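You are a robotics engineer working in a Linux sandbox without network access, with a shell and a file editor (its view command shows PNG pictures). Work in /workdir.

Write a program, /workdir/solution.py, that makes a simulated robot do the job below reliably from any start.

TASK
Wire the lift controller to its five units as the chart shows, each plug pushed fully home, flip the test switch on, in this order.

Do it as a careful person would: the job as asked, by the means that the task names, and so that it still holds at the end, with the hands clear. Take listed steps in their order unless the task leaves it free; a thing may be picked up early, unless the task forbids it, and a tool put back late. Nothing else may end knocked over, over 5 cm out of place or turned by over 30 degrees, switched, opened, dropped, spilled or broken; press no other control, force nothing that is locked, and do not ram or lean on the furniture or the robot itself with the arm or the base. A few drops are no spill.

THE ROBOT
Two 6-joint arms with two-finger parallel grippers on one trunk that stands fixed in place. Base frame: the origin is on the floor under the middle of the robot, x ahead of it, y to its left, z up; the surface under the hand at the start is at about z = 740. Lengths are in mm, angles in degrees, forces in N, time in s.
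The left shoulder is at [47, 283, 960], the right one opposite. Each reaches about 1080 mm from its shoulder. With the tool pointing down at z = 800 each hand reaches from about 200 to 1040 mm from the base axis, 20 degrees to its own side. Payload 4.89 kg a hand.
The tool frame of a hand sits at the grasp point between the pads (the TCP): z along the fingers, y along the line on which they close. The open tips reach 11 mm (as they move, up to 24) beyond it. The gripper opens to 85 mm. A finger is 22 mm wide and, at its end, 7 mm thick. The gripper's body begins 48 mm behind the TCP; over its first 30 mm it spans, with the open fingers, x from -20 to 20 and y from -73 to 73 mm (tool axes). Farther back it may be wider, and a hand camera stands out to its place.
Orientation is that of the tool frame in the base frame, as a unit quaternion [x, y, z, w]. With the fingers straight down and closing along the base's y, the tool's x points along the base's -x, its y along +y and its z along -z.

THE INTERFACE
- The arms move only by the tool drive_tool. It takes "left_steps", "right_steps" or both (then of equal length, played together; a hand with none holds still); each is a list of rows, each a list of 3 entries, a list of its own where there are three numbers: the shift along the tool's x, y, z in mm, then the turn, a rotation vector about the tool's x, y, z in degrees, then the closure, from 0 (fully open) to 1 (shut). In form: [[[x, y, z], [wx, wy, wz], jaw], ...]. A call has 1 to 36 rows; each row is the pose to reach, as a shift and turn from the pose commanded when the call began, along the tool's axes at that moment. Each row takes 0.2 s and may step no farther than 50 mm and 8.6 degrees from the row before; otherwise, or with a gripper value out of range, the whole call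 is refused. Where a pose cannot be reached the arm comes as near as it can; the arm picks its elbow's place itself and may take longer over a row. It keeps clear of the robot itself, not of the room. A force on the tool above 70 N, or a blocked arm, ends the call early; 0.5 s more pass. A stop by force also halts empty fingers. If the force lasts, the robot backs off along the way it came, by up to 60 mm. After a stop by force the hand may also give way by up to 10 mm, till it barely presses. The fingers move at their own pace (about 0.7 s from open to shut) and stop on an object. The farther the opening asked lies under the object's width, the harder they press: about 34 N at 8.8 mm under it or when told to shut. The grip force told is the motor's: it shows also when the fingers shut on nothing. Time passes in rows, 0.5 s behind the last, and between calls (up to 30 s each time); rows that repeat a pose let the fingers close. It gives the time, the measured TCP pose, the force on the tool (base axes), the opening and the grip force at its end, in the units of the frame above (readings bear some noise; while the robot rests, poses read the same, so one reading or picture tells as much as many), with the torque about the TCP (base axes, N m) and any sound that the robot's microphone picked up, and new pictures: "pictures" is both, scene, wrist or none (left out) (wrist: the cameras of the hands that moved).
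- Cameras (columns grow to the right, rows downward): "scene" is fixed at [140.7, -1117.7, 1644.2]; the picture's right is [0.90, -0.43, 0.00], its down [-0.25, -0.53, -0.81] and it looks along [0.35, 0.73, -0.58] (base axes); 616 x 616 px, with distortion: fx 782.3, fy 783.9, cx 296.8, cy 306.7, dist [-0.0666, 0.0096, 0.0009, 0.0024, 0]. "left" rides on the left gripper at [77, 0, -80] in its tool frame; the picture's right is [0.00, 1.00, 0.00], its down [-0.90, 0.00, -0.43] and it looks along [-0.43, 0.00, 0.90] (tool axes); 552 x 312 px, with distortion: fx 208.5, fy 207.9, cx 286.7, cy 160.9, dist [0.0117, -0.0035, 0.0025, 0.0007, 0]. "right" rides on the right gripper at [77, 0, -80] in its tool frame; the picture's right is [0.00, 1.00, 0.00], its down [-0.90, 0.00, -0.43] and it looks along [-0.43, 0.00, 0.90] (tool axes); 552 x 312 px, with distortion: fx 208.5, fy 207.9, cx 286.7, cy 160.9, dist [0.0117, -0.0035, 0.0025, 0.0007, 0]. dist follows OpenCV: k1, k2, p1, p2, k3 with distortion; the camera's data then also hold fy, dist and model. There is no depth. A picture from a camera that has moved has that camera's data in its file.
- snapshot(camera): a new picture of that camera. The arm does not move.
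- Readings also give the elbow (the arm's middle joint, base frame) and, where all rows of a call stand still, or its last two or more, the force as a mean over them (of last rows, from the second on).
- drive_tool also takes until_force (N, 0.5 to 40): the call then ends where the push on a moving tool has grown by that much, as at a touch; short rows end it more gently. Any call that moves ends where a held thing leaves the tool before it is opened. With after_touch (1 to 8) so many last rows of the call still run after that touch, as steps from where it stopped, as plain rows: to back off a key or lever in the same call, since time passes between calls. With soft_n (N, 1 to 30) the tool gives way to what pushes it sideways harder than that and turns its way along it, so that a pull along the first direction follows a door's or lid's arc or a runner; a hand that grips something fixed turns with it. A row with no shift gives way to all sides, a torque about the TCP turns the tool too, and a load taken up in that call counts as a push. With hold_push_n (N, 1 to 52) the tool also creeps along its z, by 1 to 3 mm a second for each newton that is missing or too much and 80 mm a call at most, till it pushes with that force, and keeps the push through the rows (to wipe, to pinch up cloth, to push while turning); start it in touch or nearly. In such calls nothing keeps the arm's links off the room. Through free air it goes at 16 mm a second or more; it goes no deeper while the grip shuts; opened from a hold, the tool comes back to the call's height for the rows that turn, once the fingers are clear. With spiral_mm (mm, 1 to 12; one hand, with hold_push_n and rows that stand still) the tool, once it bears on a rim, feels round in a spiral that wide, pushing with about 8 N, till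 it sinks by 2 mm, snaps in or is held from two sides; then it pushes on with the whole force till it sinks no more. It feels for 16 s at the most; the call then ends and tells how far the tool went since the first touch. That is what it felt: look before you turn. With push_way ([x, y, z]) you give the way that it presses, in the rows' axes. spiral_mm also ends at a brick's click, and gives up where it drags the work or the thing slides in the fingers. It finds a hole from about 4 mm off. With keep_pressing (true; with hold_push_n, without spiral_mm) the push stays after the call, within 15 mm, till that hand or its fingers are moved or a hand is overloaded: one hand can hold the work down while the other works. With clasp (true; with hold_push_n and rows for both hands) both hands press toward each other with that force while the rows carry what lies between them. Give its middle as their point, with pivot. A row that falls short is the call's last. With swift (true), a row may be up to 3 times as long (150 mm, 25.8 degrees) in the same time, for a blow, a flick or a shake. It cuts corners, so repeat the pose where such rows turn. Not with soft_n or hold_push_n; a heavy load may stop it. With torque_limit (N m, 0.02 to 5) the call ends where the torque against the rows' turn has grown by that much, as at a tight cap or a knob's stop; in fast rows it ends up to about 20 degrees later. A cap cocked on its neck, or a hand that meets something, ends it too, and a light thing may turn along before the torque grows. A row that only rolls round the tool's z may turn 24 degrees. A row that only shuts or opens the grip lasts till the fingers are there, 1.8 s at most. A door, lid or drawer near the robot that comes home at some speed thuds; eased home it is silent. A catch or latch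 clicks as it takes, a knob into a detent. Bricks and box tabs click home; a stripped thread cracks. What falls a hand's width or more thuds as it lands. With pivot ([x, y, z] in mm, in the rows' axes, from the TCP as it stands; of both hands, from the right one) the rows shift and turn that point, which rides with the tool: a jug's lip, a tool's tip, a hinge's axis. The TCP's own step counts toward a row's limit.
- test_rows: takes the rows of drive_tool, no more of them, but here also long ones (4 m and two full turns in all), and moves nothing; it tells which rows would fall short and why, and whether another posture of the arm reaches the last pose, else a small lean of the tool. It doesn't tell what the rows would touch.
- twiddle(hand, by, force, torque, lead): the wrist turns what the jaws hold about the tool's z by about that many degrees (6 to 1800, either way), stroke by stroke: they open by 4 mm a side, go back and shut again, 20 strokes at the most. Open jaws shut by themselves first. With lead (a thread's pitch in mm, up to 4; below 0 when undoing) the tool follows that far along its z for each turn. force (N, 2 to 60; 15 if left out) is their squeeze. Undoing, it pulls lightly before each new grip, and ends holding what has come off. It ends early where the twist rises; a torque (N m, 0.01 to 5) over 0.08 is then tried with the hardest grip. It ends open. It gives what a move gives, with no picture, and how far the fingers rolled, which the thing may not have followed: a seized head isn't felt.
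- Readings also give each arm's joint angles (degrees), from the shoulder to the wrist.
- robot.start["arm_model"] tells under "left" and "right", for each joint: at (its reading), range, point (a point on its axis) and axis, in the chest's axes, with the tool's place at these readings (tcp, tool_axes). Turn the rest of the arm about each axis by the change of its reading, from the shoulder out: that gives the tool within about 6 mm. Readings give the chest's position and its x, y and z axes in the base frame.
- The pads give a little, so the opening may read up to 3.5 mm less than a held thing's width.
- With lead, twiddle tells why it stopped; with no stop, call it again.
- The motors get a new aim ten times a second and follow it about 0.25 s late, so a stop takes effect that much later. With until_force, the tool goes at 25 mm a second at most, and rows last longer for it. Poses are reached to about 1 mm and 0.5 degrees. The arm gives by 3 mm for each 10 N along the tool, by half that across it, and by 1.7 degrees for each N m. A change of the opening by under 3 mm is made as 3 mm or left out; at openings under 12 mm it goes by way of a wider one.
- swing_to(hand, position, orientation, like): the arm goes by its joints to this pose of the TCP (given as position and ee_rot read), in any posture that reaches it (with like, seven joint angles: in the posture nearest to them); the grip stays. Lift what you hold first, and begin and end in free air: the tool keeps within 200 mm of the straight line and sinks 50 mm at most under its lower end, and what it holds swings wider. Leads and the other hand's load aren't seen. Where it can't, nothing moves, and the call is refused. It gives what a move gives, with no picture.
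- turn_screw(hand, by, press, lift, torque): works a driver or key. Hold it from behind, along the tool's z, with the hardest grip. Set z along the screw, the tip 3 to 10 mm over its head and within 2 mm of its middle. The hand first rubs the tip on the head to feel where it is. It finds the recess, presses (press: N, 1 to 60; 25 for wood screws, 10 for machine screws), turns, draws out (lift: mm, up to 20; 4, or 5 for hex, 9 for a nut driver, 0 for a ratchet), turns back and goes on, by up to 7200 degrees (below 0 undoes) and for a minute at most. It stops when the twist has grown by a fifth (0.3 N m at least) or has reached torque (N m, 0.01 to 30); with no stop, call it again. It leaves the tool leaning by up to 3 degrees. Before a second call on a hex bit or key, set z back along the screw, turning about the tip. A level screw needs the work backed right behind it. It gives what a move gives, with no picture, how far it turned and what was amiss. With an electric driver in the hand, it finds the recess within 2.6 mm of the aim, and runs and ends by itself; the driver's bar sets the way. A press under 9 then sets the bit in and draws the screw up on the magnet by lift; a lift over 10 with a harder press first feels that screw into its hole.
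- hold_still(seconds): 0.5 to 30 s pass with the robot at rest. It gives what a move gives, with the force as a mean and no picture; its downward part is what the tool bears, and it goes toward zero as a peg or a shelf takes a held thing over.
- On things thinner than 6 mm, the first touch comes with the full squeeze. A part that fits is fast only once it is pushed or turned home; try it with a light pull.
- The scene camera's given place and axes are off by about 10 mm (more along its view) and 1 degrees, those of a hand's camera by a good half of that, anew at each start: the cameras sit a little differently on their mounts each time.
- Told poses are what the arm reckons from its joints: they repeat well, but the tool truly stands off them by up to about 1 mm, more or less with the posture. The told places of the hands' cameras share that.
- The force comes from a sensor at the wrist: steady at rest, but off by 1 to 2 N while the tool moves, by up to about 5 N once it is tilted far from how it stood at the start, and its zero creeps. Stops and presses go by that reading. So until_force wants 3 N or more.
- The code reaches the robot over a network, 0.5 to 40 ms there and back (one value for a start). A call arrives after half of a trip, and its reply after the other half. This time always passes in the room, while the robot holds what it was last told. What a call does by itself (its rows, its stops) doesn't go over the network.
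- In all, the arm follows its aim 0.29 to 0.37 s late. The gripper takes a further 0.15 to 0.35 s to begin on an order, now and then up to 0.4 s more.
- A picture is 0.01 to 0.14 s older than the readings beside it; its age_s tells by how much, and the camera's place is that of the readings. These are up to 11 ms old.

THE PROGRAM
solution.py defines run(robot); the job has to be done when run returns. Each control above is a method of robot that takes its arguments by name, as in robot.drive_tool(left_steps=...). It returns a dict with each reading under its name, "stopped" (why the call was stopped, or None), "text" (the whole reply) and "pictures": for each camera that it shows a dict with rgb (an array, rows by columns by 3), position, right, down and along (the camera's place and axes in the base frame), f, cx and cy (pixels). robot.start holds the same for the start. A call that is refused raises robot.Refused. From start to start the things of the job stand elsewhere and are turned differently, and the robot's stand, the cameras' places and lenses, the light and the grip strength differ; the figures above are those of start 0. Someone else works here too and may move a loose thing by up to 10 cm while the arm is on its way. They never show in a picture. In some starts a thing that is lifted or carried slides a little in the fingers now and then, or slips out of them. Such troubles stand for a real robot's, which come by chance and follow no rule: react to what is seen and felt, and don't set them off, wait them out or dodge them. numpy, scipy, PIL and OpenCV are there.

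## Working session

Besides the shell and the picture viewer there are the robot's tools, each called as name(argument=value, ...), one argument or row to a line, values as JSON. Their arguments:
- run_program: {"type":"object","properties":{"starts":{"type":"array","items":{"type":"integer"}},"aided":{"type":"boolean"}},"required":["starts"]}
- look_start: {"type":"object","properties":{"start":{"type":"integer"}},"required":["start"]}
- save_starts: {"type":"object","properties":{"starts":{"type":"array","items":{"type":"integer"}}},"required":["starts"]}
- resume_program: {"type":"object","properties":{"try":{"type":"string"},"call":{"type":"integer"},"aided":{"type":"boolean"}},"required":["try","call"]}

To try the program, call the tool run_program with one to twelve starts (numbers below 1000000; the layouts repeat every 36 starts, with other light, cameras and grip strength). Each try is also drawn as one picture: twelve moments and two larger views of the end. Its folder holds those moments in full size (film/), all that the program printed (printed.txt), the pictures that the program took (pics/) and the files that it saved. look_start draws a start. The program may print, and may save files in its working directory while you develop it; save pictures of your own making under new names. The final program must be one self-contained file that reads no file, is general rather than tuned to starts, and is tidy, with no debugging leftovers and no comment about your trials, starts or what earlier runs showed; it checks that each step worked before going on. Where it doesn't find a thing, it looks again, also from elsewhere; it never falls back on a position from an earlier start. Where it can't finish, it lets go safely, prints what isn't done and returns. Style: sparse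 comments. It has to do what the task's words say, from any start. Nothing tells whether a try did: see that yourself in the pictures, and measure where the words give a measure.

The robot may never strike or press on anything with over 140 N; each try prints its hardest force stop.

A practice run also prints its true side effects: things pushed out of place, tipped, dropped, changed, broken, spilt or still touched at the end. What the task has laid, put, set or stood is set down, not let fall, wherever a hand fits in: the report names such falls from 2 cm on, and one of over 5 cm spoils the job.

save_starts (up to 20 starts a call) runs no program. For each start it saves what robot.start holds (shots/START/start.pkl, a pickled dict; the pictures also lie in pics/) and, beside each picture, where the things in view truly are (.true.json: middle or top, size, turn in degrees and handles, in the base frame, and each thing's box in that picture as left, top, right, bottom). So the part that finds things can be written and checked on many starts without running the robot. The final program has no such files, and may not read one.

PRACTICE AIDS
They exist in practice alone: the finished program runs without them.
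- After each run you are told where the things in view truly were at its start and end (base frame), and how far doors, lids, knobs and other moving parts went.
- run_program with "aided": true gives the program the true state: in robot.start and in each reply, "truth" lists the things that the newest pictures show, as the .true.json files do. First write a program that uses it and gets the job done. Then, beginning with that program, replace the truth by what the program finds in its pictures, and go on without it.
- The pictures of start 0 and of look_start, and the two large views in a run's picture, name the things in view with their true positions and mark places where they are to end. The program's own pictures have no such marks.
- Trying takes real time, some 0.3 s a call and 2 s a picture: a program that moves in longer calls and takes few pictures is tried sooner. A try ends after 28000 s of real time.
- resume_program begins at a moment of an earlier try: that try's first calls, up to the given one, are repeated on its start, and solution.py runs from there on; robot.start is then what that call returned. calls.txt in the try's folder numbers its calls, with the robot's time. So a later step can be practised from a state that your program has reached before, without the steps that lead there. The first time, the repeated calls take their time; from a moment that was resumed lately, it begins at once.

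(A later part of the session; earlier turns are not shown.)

run_program(
  starts=[0,2,7,11,24,31,1,3,4,5,6,8],
  aided=true,
)

```text
start 0: the program ran to its end; ended at 555 s after 339 calls; force stops 0; side effects: none; picture: runs/013_start0/film.png
truly, at the start (base frame, mm): red lead middle [490.0, -179.0, 743.0]; red plug middle [479.0, 114.0, 747.0], turned 9.0 degrees; red plug middle [500.0, -473.0, 747.0], turned 5.0 degrees; blue lead middle [514.0, -6.0, 743.0]; blue plug middle [501.0, 287.0, 747.0], turned 11.0 degrees; blue plug middle [525.0, -300.0, 747.0], turned 4.0 degrees; green lead middle [674.0, -237.0, 744.0]; green plug middle [624.0, 50.0, 747.0], turned -1.0 degrees; green plug middle [730.0, -525.0, 747.0], turned -171.0 degrees; orange lead middle [672.0, -84.0, 743.0]; orange plug middle [617.0, -372.0, 747.0], turned -4.0 degrees; orange plug middle [726.0, 203.0, 747.0], turned -9.0 degrees; purple lead middle [661.0, 75.0, 744.0]; purple plug middle [664.0, -211.0, 748.0], turned -162.0 degrees; purple plug middle [688.0, 364.0, 747.0], turned 0.0 degrees; test switch middle [815.0, -125.0, 833.0], turned to 0.0 degrees (shut 0.0, open 90.0)
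truly, at the end (base frame, mm): red lead middle [656.0, -211.0, 770.0]; red plug middle [748.0, -94.0, 784.0], turned -3.0 degrees; red plug middle [748.0, -424.0, 785.0], turned -101.0 degrees; blue lead middle [634.0, -186.0, 759.0]; blue plug middle [748.0, -5.0, 785.0], turned -90.0 degrees; blue plug middle [747.0, -335.0, 784.0], turned 131.0 degrees; green lead middle [645.0, -213.0, 759.0]; green plug middle [748.0, -140.0, 785.0], turned -90.0 degrees; green plug middle [748.0, -246.0, 785.0], turned -95.0 degrees; orange lead middle [660.0, -7.0, 763.0]; orange plug middle [748.0, -49.0, 784.0], turned -95.0 degrees; orange plug middle [749.0, 164.0, 785.0], turned -88.0 degrees; purple lead middle [662.0, 96.0, 762.0]; purple plug middle [749.0, 39.0, 785.0], turned -89.0 degrees; purple plug middle [749.0, 294.0, 785.0], turned -83.0 degrees; test switch middle [815.0, -126.0, 833.0], turned to 90.0 degrees (shut 0.0, open 90.0)
truly, parts that move: test switch turns from 0 (shut) to 90 (open) degrees: 0 at the start, 0 to 90 on the way, 90 at the end
All five leads are in and the test switch is on.

start 2: the program ran to its end; ended at 670 s after 382 calls; force stops 0; side effects: none; picture: runs/013_start2/film.png
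truly, at the start (base frame, mm): red lead middle [531.0, 118.0, 743.0]; red plug middle [530.0, 412.0, 747.0], turned 6.0 degrees; red plug middle [531.0, -176.0, 747.0], turned 3.0 degrees; blue lead middle [572.0, -46.0, 743.0]; blue plug middle [577.0, 248.0, 747.0], turned 8.0 degrees; blue plug middle [566.0, -340.0, 747.0], turned 1.0 degrees; green lead middle [622.0, 71.0, 743.0]; green plug middle [589.0, 363.0, 747.0], turned 58.0 degrees; green plug middle [653.0, -221.0, 747.0], turned 81.0 degrees; orange lead middle [687.0, 78.0, 743.0]; orange plug middle [687.0, -215.0, 747.0], turned 82.0 degrees; orange plug middle [685.0, 372.0, 747.0], turned 2.0 degrees; purple lead middle [760.0, -4.0, 743.0]; purple plug middle [746.0, -297.0, 747.0], turned 79.0 degrees; purple plug middle [773.0, 290.0, 747.0], turned 0.0 degrees; test switch middle [865.0, -25.0, 833.0], turned to 0.0 degrees (shut 0.0, open 90.0)
truly, at the end (base frame, mm): red lead middle [710.0, -96.0, 766.0]; red plug middle [798.0, 6.0, 784.0], turned -81.0 degrees; red plug middle [798.0, -324.0, 785.0], turned 106.0 degrees; blue lead middle [667.0, -69.0, 759.0]; blue plug middle [799.0, 95.0, 785.0], turned -85.0 degrees; blue plug middle [798.0, -235.0, 784.0], turned -109.0 degrees; green lead middle [669.0, -41.0, 760.0]; green plug middle [798.0, -40.0, 785.0], turned -90.0 degrees; green plug middle [799.0, -145.0, 785.0], turned 163.0 degrees; orange lead middle [661.0, 147.0, 758.0]; orange plug middle [798.0, 50.0, 785.0], turned -86.0 degrees; orange plug middle [798.0, 265.0, 784.0], turned -66.0 degrees; purple lead middle [702.0, 192.0, 764.0]; purple plug middle [798.0, 139.0, 785.0], turned -87.0 degrees; purple plug middle [799.0, 394.0, 785.0], turned -86.0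 degrees; test switch middle [865.0, -26.0, 833.0], turned to 90.0 degrees (shut 0.0, open 90.0)
truly, parts that move: test switch turns from 0 (shut) to 90 (open) degrees: 0 at the start, 0 to 90 on the way, 90 at the end
All five leads are in and the test switch is on.

start 7: the program ran to its end; ended at 607 s after 365 calls; force stops 0; side effects: none; picture: runs/013_start7/film.png
truly, at the start (base frame, mm): red lead middle [551.0, -95.0, 744.0]; red plug middle [553.0, 176.0, 747.0], turned -156.0 degrees; red plug middle [524.0, -369.0, 747.0], turned 16.0 degrees; blue lead middle [541.0, 8.0, 746.0]; blue plug middle [514.0, 301.0, 747.0], turned 3.0 degrees; blue plug middle [565.0, -284.0, 747.0], turned -179.0 degrees; green lead middle [601.0, -14.0, 743.0]; green plug middle [605.0, 280.0, 747.0], turned 19.0 degrees; green plug middle [594.0, -308.0, 747.0], turned 147.0 degrees; orange lead middle [639.0, -39.0, 743.0]; orange plug middle [626.0, -333.0, 747.0], turned 79.0 degrees; orange plug middle [651.0, 254.0, 747.0], turned 0.0 degrees; purple lead middle [691.0, 11.0, 743.0]; purple plug middle [668.0, -282.0, 747.0], turned 77.0 degrees; purple plug middle [712.0, 304.0, 747.0], turned -2.0 degrees; test switch middle [815.0, -75.0, 833.0], turned to 0.0 degrees (shut 0.0, open 90.0)
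truly, at the end (base frame, mm): red lead middle [635.0, -189.0, 763.0]; red plug middle [748.0, -45.0, 785.0], turned -90.0 degrees; red plug middle [748.0, -375.0, 784.0], turned 103.0 degrees; blue lead middle [643.0, -88.0, 761.0]; blue plug middle [748.0, 45.0, 785.0], turned -89.0 degrees; blue plug middle [749.0, -285.0, 785.0], turned -95.0 degrees; green lead middle [660.0, -52.0, 757.0]; green plug middle [748.0, -89.0, 785.0], turned -92.0 degrees; green plug middle [749.0, -195.0, 785.0], turned -91.0 degrees; orange lead middle [635.0, 48.0, 757.0]; orange plug middle [747.0, -1.0, 785.0], turned -90.0 degrees; orange plug middle [749.0, 215.0, 784.0], turned 28.0 degrees; purple lead middle [618.0, 193.0, 760.0]; purple plug middle [748.0, 90.0, 785.0], turned -92.0 degrees; purple plug middle [748.0, 345.0, 784.0], turned -64.0 degrees; test switch middle [815.0, -75.0, 833.0], turned to 90.0 degrees (shut 0.0, open 90.0)
truly, parts that move: test switch turns from 0 (shut) to 90 (open) degrees: 0 at the start, 0 to 90 on the way, 90 at the end
All five leads are in and the test switch is on.

start 11: the program ran to its end; ended at 703 s after 420 calls; force stops 0; side effects: none; picture: runs/013_start11/film.png
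truly, at the start (base frame, mm): red lead middle [657.0, 139.0, 743.0]; red plug middle [693.0, 428.0, 747.0], turned -7.0 degrees; red plug middle [620.0, -150.0, 747.0], turned 132.0 degrees; blue lead middle [608.0, 165.0, 744.0]; blue plug middle [655.0, 444.0, 747.0], turned 151.0 degrees; blue plug middle [660.0, -115.0, 747.0], turned 9.0 degrees; green lead middle [808.0, 10.0, 743.0]; green plug middle [813.0, 303.0, 747.0], turned 5.0 degrees; green plug middle [806.0, -282.0, 747.0], turned 177.0 degrees; orange lead middle [756.0, 223.0, 746.0]; orange plug middle [831.0, -54.0, 747.0], turned -180.0 degrees; orange plug middle [761.0, 498.0, 747.0], turned -30.0 degrees; purple lead middle [778.0, 128.0, 745.0]; purple plug middle [975.0, -42.0, 747.0], turned -91.0 degrees; purple plug middle [588.0, 330.0, 748.0], turned 58.0 degrees; test switch middle [915.0, 25.0, 833.0], turned to 0.0 degrees (shut 0.0, open 90.0)
truly, at the end (base frame, mm): red lead middle [752.0, -57.0, 772.0]; red plug middle [848.0, 56.0, 784.0], turned -91.0 degrees; red plug middle [848.0, -274.0, 785.0], turned -101.0 degrees; blue lead middle [716.0, -16.0, 757.0]; blue plug middle [848.0, 144.0, 784.0], turned -20.0 degrees; blue plug middle [848.0, -185.0, 784.0], turned -96.0 degrees; green lead middle [748.0, 31.0, 762.0]; green plug middle [849.0, 10.0, 785.0], turned 118.0 degrees; green plug middle [848.0, -95.0, 784.0], turned 113.0 degrees; orange lead middle [704.0, 218.0, 755.0]; orange plug middle [848.0, 100.0, 784.0], turned 112.0 degrees; orange plug middle [849.0, 315.0, 784.0], turned -84.0 degrees; purple lead middle [726.0, 289.0, 755.0]; purple plug middle [847.0, 190.0, 786.0], turned -86.0 degrees; purple plug middle [849.0, 445.0, 784.0], turned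 -77.0 degrees; test switch middle [915.0, 25.0, 833.0], turned to 0.0 degrees (shut 0.0, open 90.0)
truly, parts that move: test switch turns from 0 (shut) to 90 (open) degrees: 0 at the start, 0 to 0 on the way, 0 at the end
Stopped: row 1 steps farther than a row can; nothing moved
Not done: the test switch.

start 24: the program ran to its end; ended at 859 s after 511 calls; force stops 0; side effects: none; picture: runs/013_start24/film.png
truly, at the start (base frame, mm): red lead middle [554.0, 26.0, 743.0]; red plug middle [589.0, 304.0, 747.0], turned -175.0 degrees; red plug middle [508.0, -254.0, 747.0], turned 9.0 degrees; blue lead middle [551.0, -50.0, 744.0]; blue plug middle [550.0, 244.0, 747.0], turned 2.0 degrees; blue plug middle [540.0, -344.0, 747.0], turned 179.0 degrees; green lead middle [693.0, -49.0, 744.0]; green plug middle [744.0, 239.0, 747.0], turned -3.0 degrees; green plug middle [645.0, -337.0, 747.0], turned 172.0 degrees; orange lead middle [723.0, 31.0, 745.0]; orange plug middle [721.0, -246.0, 747.0], turned 23.0 degrees; orange plug middle [748.0, 316.0, 747.0], turned -174.0 degrees; purple lead middle [729.0, 97.0, 743.0]; purple plug middle [745.0, -194.0, 747.0], turned -11.0 degrees; purple plug middle [715.0, 390.0, 747.0], turned 178.0 degrees; test switch middle [815.0, -75.0, 833.0], turned to 0.0 degrees (shut 0.0, open 90.0)
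truly, at the end (base frame, mm): red lead middle [674.0, -140.0, 769.0]; red plug middle [748.0, -45.0, 784.0], turned -86.0 degrees; red plug middle [748.0, -374.0, 785.0], turned 149.0 degrees; blue lead middle [650.0, -114.0, 765.0]; blue plug middle [748.0, 46.0, 786.0], turned -102.0 degrees; blue plug middle [749.0, -285.0, 785.0], turned 93.0 degrees; green lead middle [634.0, -94.0, 762.0]; green plug middle [748.0, -89.0, 785.0], turned -92.0 degrees; green plug middle [748.0, -195.0, 785.0], turned -89.0 degrees; orange lead middle [630.0, 161.0, 759.0]; orange plug middle [748.0, 1.0, 785.0], turned -103.0 degrees; orange plug middle [748.0, 216.0, 785.0], turned 82.0 degrees; purple lead middle [636.0, 237.0, 762.0]; purple plug middle [748.0, 90.0, 786.0], turned -95.0 degrees; purple plug middle [748.0, 345.0, 784.0], turned -55.0 degrees; test switch middle [815.0, -75.0, 833.0], turned to 90.0 degrees (shut 0.0, open 90.0)
truly, parts that move: test switch turns from 0 (shut) to 90 (open) degrees: 0 at the start, 0 to 90 on the way, 90 at the end
All five leads are in and the test switch is on.

start 31: the program ran to its end; ended at 644 s after 411 calls; force stops 0; side effects: none; picture: runs/013_start31/film.png
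truly, at the start (base frame, mm): red lead middle [648.0, -165.0, 745.0]; red plug middle [555.0, 100.0, 748.0], turned 28.0 degrees; red plug middle [694.0, -450.0, 747.0], turned -168.0 degrees; blue lead middle [592.0, -70.0, 743.0]; blue plug middle [573.0, 222.0, 747.0], turned 175.0 degrees; blue plug middle [608.0, -363.0, 747.0], turned 5.0 degrees; green lead middle [745.0, -199.0, 743.0]; green plug middle [722.0, 94.0, 748.0], turned -167.0 degrees; green plug middle [763.0, -493.0, 747.0], turned 4.0 degrees; orange lead middle [661.0, 12.0, 743.0]; orange plug middle [684.0, -281.0, 747.0], turned 57.0 degrees; orange plug middle [637.0, 305.0, 747.0], turned 7.0 degrees; purple lead middle [738.0, 87.0, 743.0]; purple plug middle [714.0, -207.0, 747.0], turned 170.0 degrees; purple plug middle [759.0, 380.0, 747.0], turned 0.0 degrees; test switch middle [865.0, -125.0, 833.0], turned to 0.0 degrees (shut 0.0, open 90.0)
truly, at the end (base frame, mm): red lead middle [678.0, -227.0, 760.0]; red plug middle [799.0, -95.0, 785.0], turned -89.0 degrees; red plug middle [797.0, -425.0, 784.0], turned 170.0 degrees; blue lead middle [675.0, -181.0, 759.0]; blue plug middle [799.0, -6.0, 785.0], turned -84.0 degrees; blue plug middle [797.0, -335.0, 784.0], turned 122.0 degrees; green lead middle [735.0, -203.0, 759.0]; green plug middle [799.0, -140.0, 785.0], turned -90.0 degrees; green plug middle [798.0, -246.0, 785.0], turned 96.0 degrees; orange lead middle [664.0, 19.0, 759.0]; orange plug middle [799.0, -50.0, 784.0], turned -99.0 degrees; orange plug middle [798.0, 165.0, 785.0], turned -86.0 degrees; purple lead middle [734.0, 80.0, 760.0]; purple plug middle [798.0, 39.0, 784.0], turned -95.0 degrees; purple plug middle [798.0, 294.0, 784.0],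 turned 76.0 degrees; test switch middle [865.0, -126.0, 833.0], turned to 90.0 degrees (shut 0.0, open 90.0)
truly, parts that move: test switch turns from 0 (shut) to 90 (open) degrees: 0 at the start, 0 to 90 on the way, 90 at the end
All five leads are in and the test switch is on.

start 1: the program ran to its end; ended at 680 s after 417 calls; force stops 0; side effects: none; picture: runs/013_start1/film.png
truly, at the start (base frame, mm): red lead middle [502.0, -90.0, 743.0]; red plug middle [457.0, 198.0, 747.0], turned 18.0 degrees; red plug middle [520.0, -383.0, 747.0], turned -178.0 degrees; blue lead middle [519.0, -13.0, 743.0]; blue plug middle [490.0, 279.0, 747.0], turned -173.0 degrees; blue plug middle [546.0, -306.0, 747.0], turned 6.0 degrees; green lead middle [653.0, -66.0, 743.0]; green plug middle [603.0, 221.0, 747.0], turned -168.0 degrees; green plug middle [748.0, -338.0, 747.0], turned 26.0 degrees; orange lead middle [711.0, -80.0, 745.0]; orange plug middle [680.0, -362.0, 747.0], turned -171.0 degrees; orange plug middle [736.0, 202.0, 747.0], turned 10.0 degrees; purple lead middle [714.0, 87.0, 743.0]; purple plug middle [727.0, -205.0, 747.0], turned -3.0 degrees; purple plug middle [704.0, 380.0, 747.0], turned 37.0 degrees; test switch middle [815.0, -125.0, 833.0], turned to 0.0 degrees (shut 0.0, open 90.0)
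truly, at the end (base frame, mm): red lead middle [635.0, -224.0, 762.0]; red plug middle [748.0, -94.0, 785.0], turned -91.0 degrees; red plug middle [748.0, -424.0, 784.0], turned -107.0 degrees; blue lead middle [629.0, -161.0, 754.0]; blue plug middle [748.0, -4.0, 784.0], turned -87.0 degrees; blue plug middle [748.0, -335.0, 784.0], turned 136.0 degrees; green lead middle [635.0, -174.0, 762.0]; green plug middle [748.0, -139.0, 785.0], turned -91.0 degrees; green plug middle [748.0, -246.0, 785.0], turned -96.0 degrees; orange lead middle [636.0, -3.0, 756.0]; orange plug middle [748.0, -50.0, 784.0], turned -98.0 degrees; orange plug middle [748.0, 164.0, 784.0], turned -76.0 degrees; purple lead middle [680.0, 91.0, 762.0]; purple plug middle [749.0, 40.0, 785.0], turned -87.0 degrees; purple plug middle [748.0, 294.0, 784.0], turned 86.0 degrees; test switch middle [815.0, -125.0, 833.0], turned to 89.7 degrees (shut 0.0, open 90.0)
truly, parts that move: test switch turns from 0 (shut) to 90 (open) degrees: 0 at the start, 0 to 90 on the way, 89.7 at the end
Stopped: the test switch was not seen to be on
Not done: the test switch.

start 3: the program ran to its end; ended at 632 s after 379 calls; force stops 0; side effects: none; picture: runs/013_start3/film.png
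truly, at the start (base frame, mm): red lead middle [554.0, -183.0, 743.0]; red plug middle [553.0, 111.0, 747.0], turned 7.0 degrees; red plug middle [554.0, -476.0, 747.0], turned 3.0 degrees; blue lead middle [586.0, -12.0, 743.0]; blue plug middle [575.0, 281.0, 747.0], turned 11.0 degrees; blue plug middle [595.0, -306.0, 747.0], turned 4.0 degrees; green lead middle [624.0, -85.0, 743.0]; green plug middle [639.0, 209.0, 747.0], turned 49.0 degrees; green plug middle [609.0, -378.0, 747.0], turned 75.0 degrees; orange lead middle [738.0, 92.0, 743.0]; orange plug middle [784.0, -194.0, 747.0], turned -1.0 degrees; orange plug middle [699.0, 381.0, 747.0], turned -175.0 degrees; purple lead middle [772.0, -1.0, 744.0]; purple plug middle [752.0, -290.0, 747.0], turned 2.0 degrees; purple plug middle [770.0, 287.0, 747.0], turned -176.0 degrees; test switch middle [865.0, -125.0, 833.0], turned to 0.0 degrees (shut 0.0, open 90.0)
truly, at the end (base frame, mm): red lead middle [668.0, -272.0, 758.0]; red plug middle [798.0, -95.0, 785.0], turned -89.0 degrees; red plug middle [798.0, -425.0, 784.0], turned 127.0 degrees; blue lead middle [666.0, -168.0, 760.0]; blue plug middle [798.0, -5.0, 785.0], turned -84.0 degrees; blue plug middle [797.0, -334.0, 784.0], turned -116.0 degrees; green lead middle [647.0, -198.0, 760.0]; green plug middle [799.0, -140.0, 785.0], turned -90.0 degrees; green plug middle [797.0, -245.0, 784.0], turned -100.0 degrees; orange lead middle [655.0, 39.0, 759.0]; orange plug middle [799.0, -50.0, 785.0], turned -94.0 degrees; orange plug middle [799.0, 165.0, 785.0], turned 79.0 degrees; purple lead middle [657.0, 151.0, 758.0]; purple plug middle [799.0, 40.0, 785.0], turned 93.0 degrees; purple plug middle [797.0, 294.0, 785.0],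 turned 91.0 degrees; test switch middle [865.0, -125.0, 833.0], turned to 90.0 degrees (shut 0.0, open 90.0)
truly, parts that move: test switch turns from 0 (shut) to 90 (open) degrees: 0 at the start, 0 to 90 on the way, 90 at the end
All five leads are in and the test switch is on.

start 4: the program ran to its end; ended at 519 s after 326 calls; force stops 0; side effects: none; picture: runs/013_start4/film.png
truly, at the start (base frame, mm): red lead middle [571.0, -142.0, 744.0]; red plug middle [651.0, 132.0, 748.0], turned -42.0 degrees; red plug middle [583.0, -432.0, 748.0], turned 27.0 degrees; blue lead middle [516.0, -21.0, 743.0]; blue plug middle [500.0, 272.0, 747.0], turned -174.0 degrees; blue plug middle [533.0, -314.0, 747.0], turned 3.0 degrees; green lead middle [591.0, -44.0, 743.0]; green plug middle [586.0, 250.0, 747.0], turned -178.0 degrees; green plug middle [584.0, -338.0, 747.0], turned -1.0 degrees; orange lead middle [716.0, -67.0, 743.0]; orange plug middle [697.0, -360.0, 747.0], turned 18.0 degrees; orange plug middle [734.0, 227.0, 747.0], turned -1.0 degrees; purple lead middle [639.0, 36.0, 743.0]; purple plug middle [728.0, -240.0, 748.0], turned -145.0 degrees; purple plug middle [612.0, 327.0, 748.0], turned 5.0 degrees; test switch middle [815.0, -75.0, 833.0], turned to 0.0 degrees (shut 0.0, open 90.0)
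truly, at the end (base frame, mm): red lead middle [652.0, -156.0, 760.0]; red plug middle [748.0, -44.0, 785.0], turned -80.0 degrees; red plug middle [748.0, -374.0, 784.0], turned -102.0 degrees; blue lead middle [617.0, -126.0, 761.0]; blue plug middle [749.0, 45.0, 785.0], turned -90.0 degrees; blue plug middle [749.0, -285.0, 785.0], turned 106.0 degrees; green lead middle [597.0, -141.0, 758.0]; green plug middle [748.0, -90.0, 785.0], turned -88.0 degrees; green plug middle [747.0, -195.0, 785.0], turned 159.0 degrees; orange lead middle [669.0, 51.0, 760.0]; orange plug middle [748.0, 0.0, 785.0], turned 130.0 degrees; orange plug middle [748.0, 215.0, 785.0], turned 92.0 degrees; purple lead middle [648.0, 156.0, 760.0]; purple plug middle [749.0, 90.0, 785.0], turned -90.0 degrees; purple plug middle [749.0, 345.0, 785.0], turned -82.0 degrees; test switch middle [815.0, -76.0, 833.0], turned to 90.0 degrees (shut 0.0, open 90.0)
truly, parts that move: test switch turns from 0 (shut) to 90 (open) degrees: 0 at the start, 0 to 90 on the way, 90 at the end
All five leads are in and the test switch is on.

start 5: the program ran to its end; ended at 700 s after 410 calls; force stops 0; side effects: none; picture: runs/013_start5/film.png
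truly, at the start (base frame, mm): red lead middle [512.0, -6.0, 743.0]; red plug middle [518.0, 288.0, 747.0], turned 5.0 degrees; red plug middle [505.0, -300.0, 747.0], turned 1.0 degrees; blue lead middle [563.0, -184.0, 743.0]; blue plug middle [558.0, 110.0, 747.0], turned 8.0 degrees; blue plug middle [567.0, -478.0, 747.0], turned 3.0 degrees; green lead middle [602.0, -62.0, 743.0]; green plug middle [610.0, 231.0, 747.0], turned -176.0 degrees; green plug middle [599.0, -356.0, 747.0], turned -1.0 degrees; orange lead middle [689.0, 10.0, 744.0]; orange plug middle [623.0, -273.0, 747.0], turned -30.0 degrees; orange plug middle [720.0, 302.0, 747.0], turned 169.0 degrees; purple lead middle [632.0, -48.0, 744.0]; purple plug middle [671.0, -334.0, 747.0], turned 169.0 degrees; purple plug middle [566.0, 235.0, 747.0], turned 1.0 degrees; test switch middle [815.0, -125.0, 833.0], turned to 0.0 degrees (shut 0.0, open 90.0)
truly, at the end (base frame, mm): red lead middle [619.0, -270.0, 755.0]; red plug middle [749.0, -95.0, 785.0], turned -87.0 degrees; red plug middle [747.0, -425.0, 784.0], turned 127.0 degrees; blue lead middle [620.0, -181.0, 760.0]; blue plug middle [748.0, -5.0, 784.0], turned -10.0 degrees; blue plug middle [747.0, -335.0, 784.0], turned -157.0 degrees; green lead middle [630.0, -145.0, 763.0]; green plug middle [748.0, -140.0, 785.0], turned -89.0 degrees; green plug middle [748.0, -245.0, 784.0], turned 98.0 degrees; orange lead middle [678.0, 22.0, 758.0]; orange plug middle [748.0, -50.0, 785.0], turned -87.0 degrees; orange plug middle [749.0, 165.0, 785.0], turned 86.0 degrees; purple lead middle [646.0, 99.0, 764.0]; purple plug middle [748.0, 39.0, 785.0], turned -87.0 degrees; purple plug middle [749.0, 294.0, 785.0], turned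 -85.0 degrees; test switch middle [815.0, -126.0, 833.0], turned to 89.8 degrees (shut 0.0, open 90.0)
truly, parts that move: test switch turns from 0 (shut) to 90 (open) degrees: 0 at the start, 0 to 90 on the way, 89.8 at the end
Stopped: the test switch was not seen to be on
Not done: the test switch.

start 6: the program ran to its end; ended at 550 s after 341 calls; force stops 0; side effects: none; picture: runs/013_start6/film.png
truly, at the start (base frame, mm): red lead middle [608.0, -183.0, 743.0]; red plug middle [566.0, 106.0, 747.0], turned 0.0 degrees; red plug middle [652.0, -473.0, 747.0], turned 176.0 degrees; blue lead middle [602.0, 14.0, 744.0]; blue plug middle [603.0, 304.0, 747.0], turned 3.0 degrees; blue plug middle [508.0, -253.0, 747.0], turned 139.0 degrees; green lead middle [706.0, -117.0, 743.0]; green plug middle [635.0, 165.0, 747.0], turned 3.0 degrees; green plug middle [778.0, -401.0, 747.0], turned -168.0 degrees; orange lead middle [724.0, 83.0, 744.0]; orange plug middle [661.0, -202.0, 747.0], turned 170.0 degrees; orange plug middle [791.0, 367.0, 747.0], turned -11.0 degrees; purple lead middle [716.0, 55.0, 745.0]; purple plug middle [716.0, -238.0, 747.0], turned 176.0 degrees; purple plug middle [709.0, 350.0, 747.0], turned -4.0 degrees; test switch middle [865.0, -125.0, 833.0], turned to 0.0 degrees (shut 0.0, open 90.0)
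truly, at the end (base frame, mm): red lead middle [682.0, -219.0, 761.0]; red plug middle [797.0, -95.0, 785.0], turned -90.0 degrees; red plug middle [798.0, -424.0, 785.0], turned 111.0 degrees; blue lead middle [577.0, -51.0, 715.0]; blue plug middle [797.0, -4.0, 784.0], turned -79.0 degrees; blue plug middle [470.0, -47.0, 517.0], turned 177.0 degrees; green lead middle [665.0, -172.0, 761.0]; green plug middle [798.0, -140.0, 785.0], turned -58.0 degrees; green plug middle [798.0, -245.0, 785.0], turned -90.0 degrees; orange lead middle [666.0, 87.0, 760.0]; orange plug middle [797.0, -51.0, 784.0], turned -100.0 degrees; orange plug middle [797.0, 165.0, 785.0], turned -93.0 degrees; purple lead middle [677.0, 118.0, 761.0]; purple plug middle [798.0, 39.0, 785.0], turned -88.0 degrees; purple plug middle [799.0, 295.0, 785.0], turned -89.0 degrees; test switch middle [865.0, -126.0, 833.0], turned to 90.0 degrees (shut 0.0, open 90.0)
truly, parts that move: test switch turns from 0 (shut) to 90 (open) degrees: 0 at the start, 0 to 90 on the way, 90 at the end
All five leads are in and the test switch is on.

start 8: the program ran to its end; ended at 539 s after 341 calls; force stops 0; side effects: none; picture: runs/013_start8/film.png
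truly, at the start (base frame, mm): red lead middle [532.0, 28.0, 744.0]; red plug middle [557.0, 305.0, 747.0], turned 18.0 degrees; red plug middle [518.0, -251.0, 748.0], turned -163.0 degrees; blue lead middle [537.0, -108.0, 745.0]; blue plug middle [689.0, 131.0, 751.0], turned -142.0 degrees; blue plug middle [484.0, -391.0, 747.0], turned 0.0 degrees; green lead middle [631.0, -168.0, 743.0]; green plug middle [622.0, 126.0, 747.0], turned 175.0 degrees; green plug middle [640.0, -462.0, 747.0], turned 176.0 degrees; orange lead middle [591.0, 49.0, 743.0]; orange plug middle [569.0, -244.0, 747.0], turned 20.0 degrees; orange plug middle [610.0, 342.0, 747.0], turned -1.0 degrees; purple lead middle [668.0, -16.0, 743.0]; purple plug middle [659.0, -308.0, 747.0], turned 180.0 degrees; purple plug middle [694.0, 275.0, 747.0], turned -3.0 degrees; test switch middle [815.0, -75.0, 833.0], turned to 0.0 degrees (shut 0.0, open 90.0)
truly, at the end (base frame, mm): red lead middle [618.0, -206.0, 756.0]; red plug middle [749.0, -45.0, 785.0], turned -89.0 degrees; red plug middle [748.0, -375.0, 784.0], turned -103.0 degrees; blue lead middle [618.0, -122.0, 758.0]; blue plug middle [747.0, 45.0, 784.0], turned 76.0 degrees; blue plug middle [748.0, -285.0, 784.0], turned 122.0 degrees; green lead middle [615.0, -158.0, 760.0]; green plug middle [748.0, -90.0, 785.0], turned -90.0 degrees; green plug middle [748.0, -196.0, 785.0], turned -96.0 degrees; orange lead middle [601.0, 103.0, 758.0]; orange plug middle [748.0, 0.0, 785.0], turned -90.0 degrees; orange plug middle [748.0, 215.0, 784.0], turned -42.0 degrees; purple lead middle [631.0, 178.0, 757.0]; purple plug middle [749.0, 89.0, 785.0], turned -88.0 degrees; purple plug middle [748.0, 345.0, 785.0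], turned -48.0 degrees; test switch middle [815.0, -76.0, 833.0], turned to 90.0 degrees (shut 0.0, open 90.0)
truly, parts that move: test switch turns from 0 (shut) to 90 (open) degrees: 0 at the start, 0 to 90 on the way, 90 at the end
All five leads are in and the test switch is on.
```

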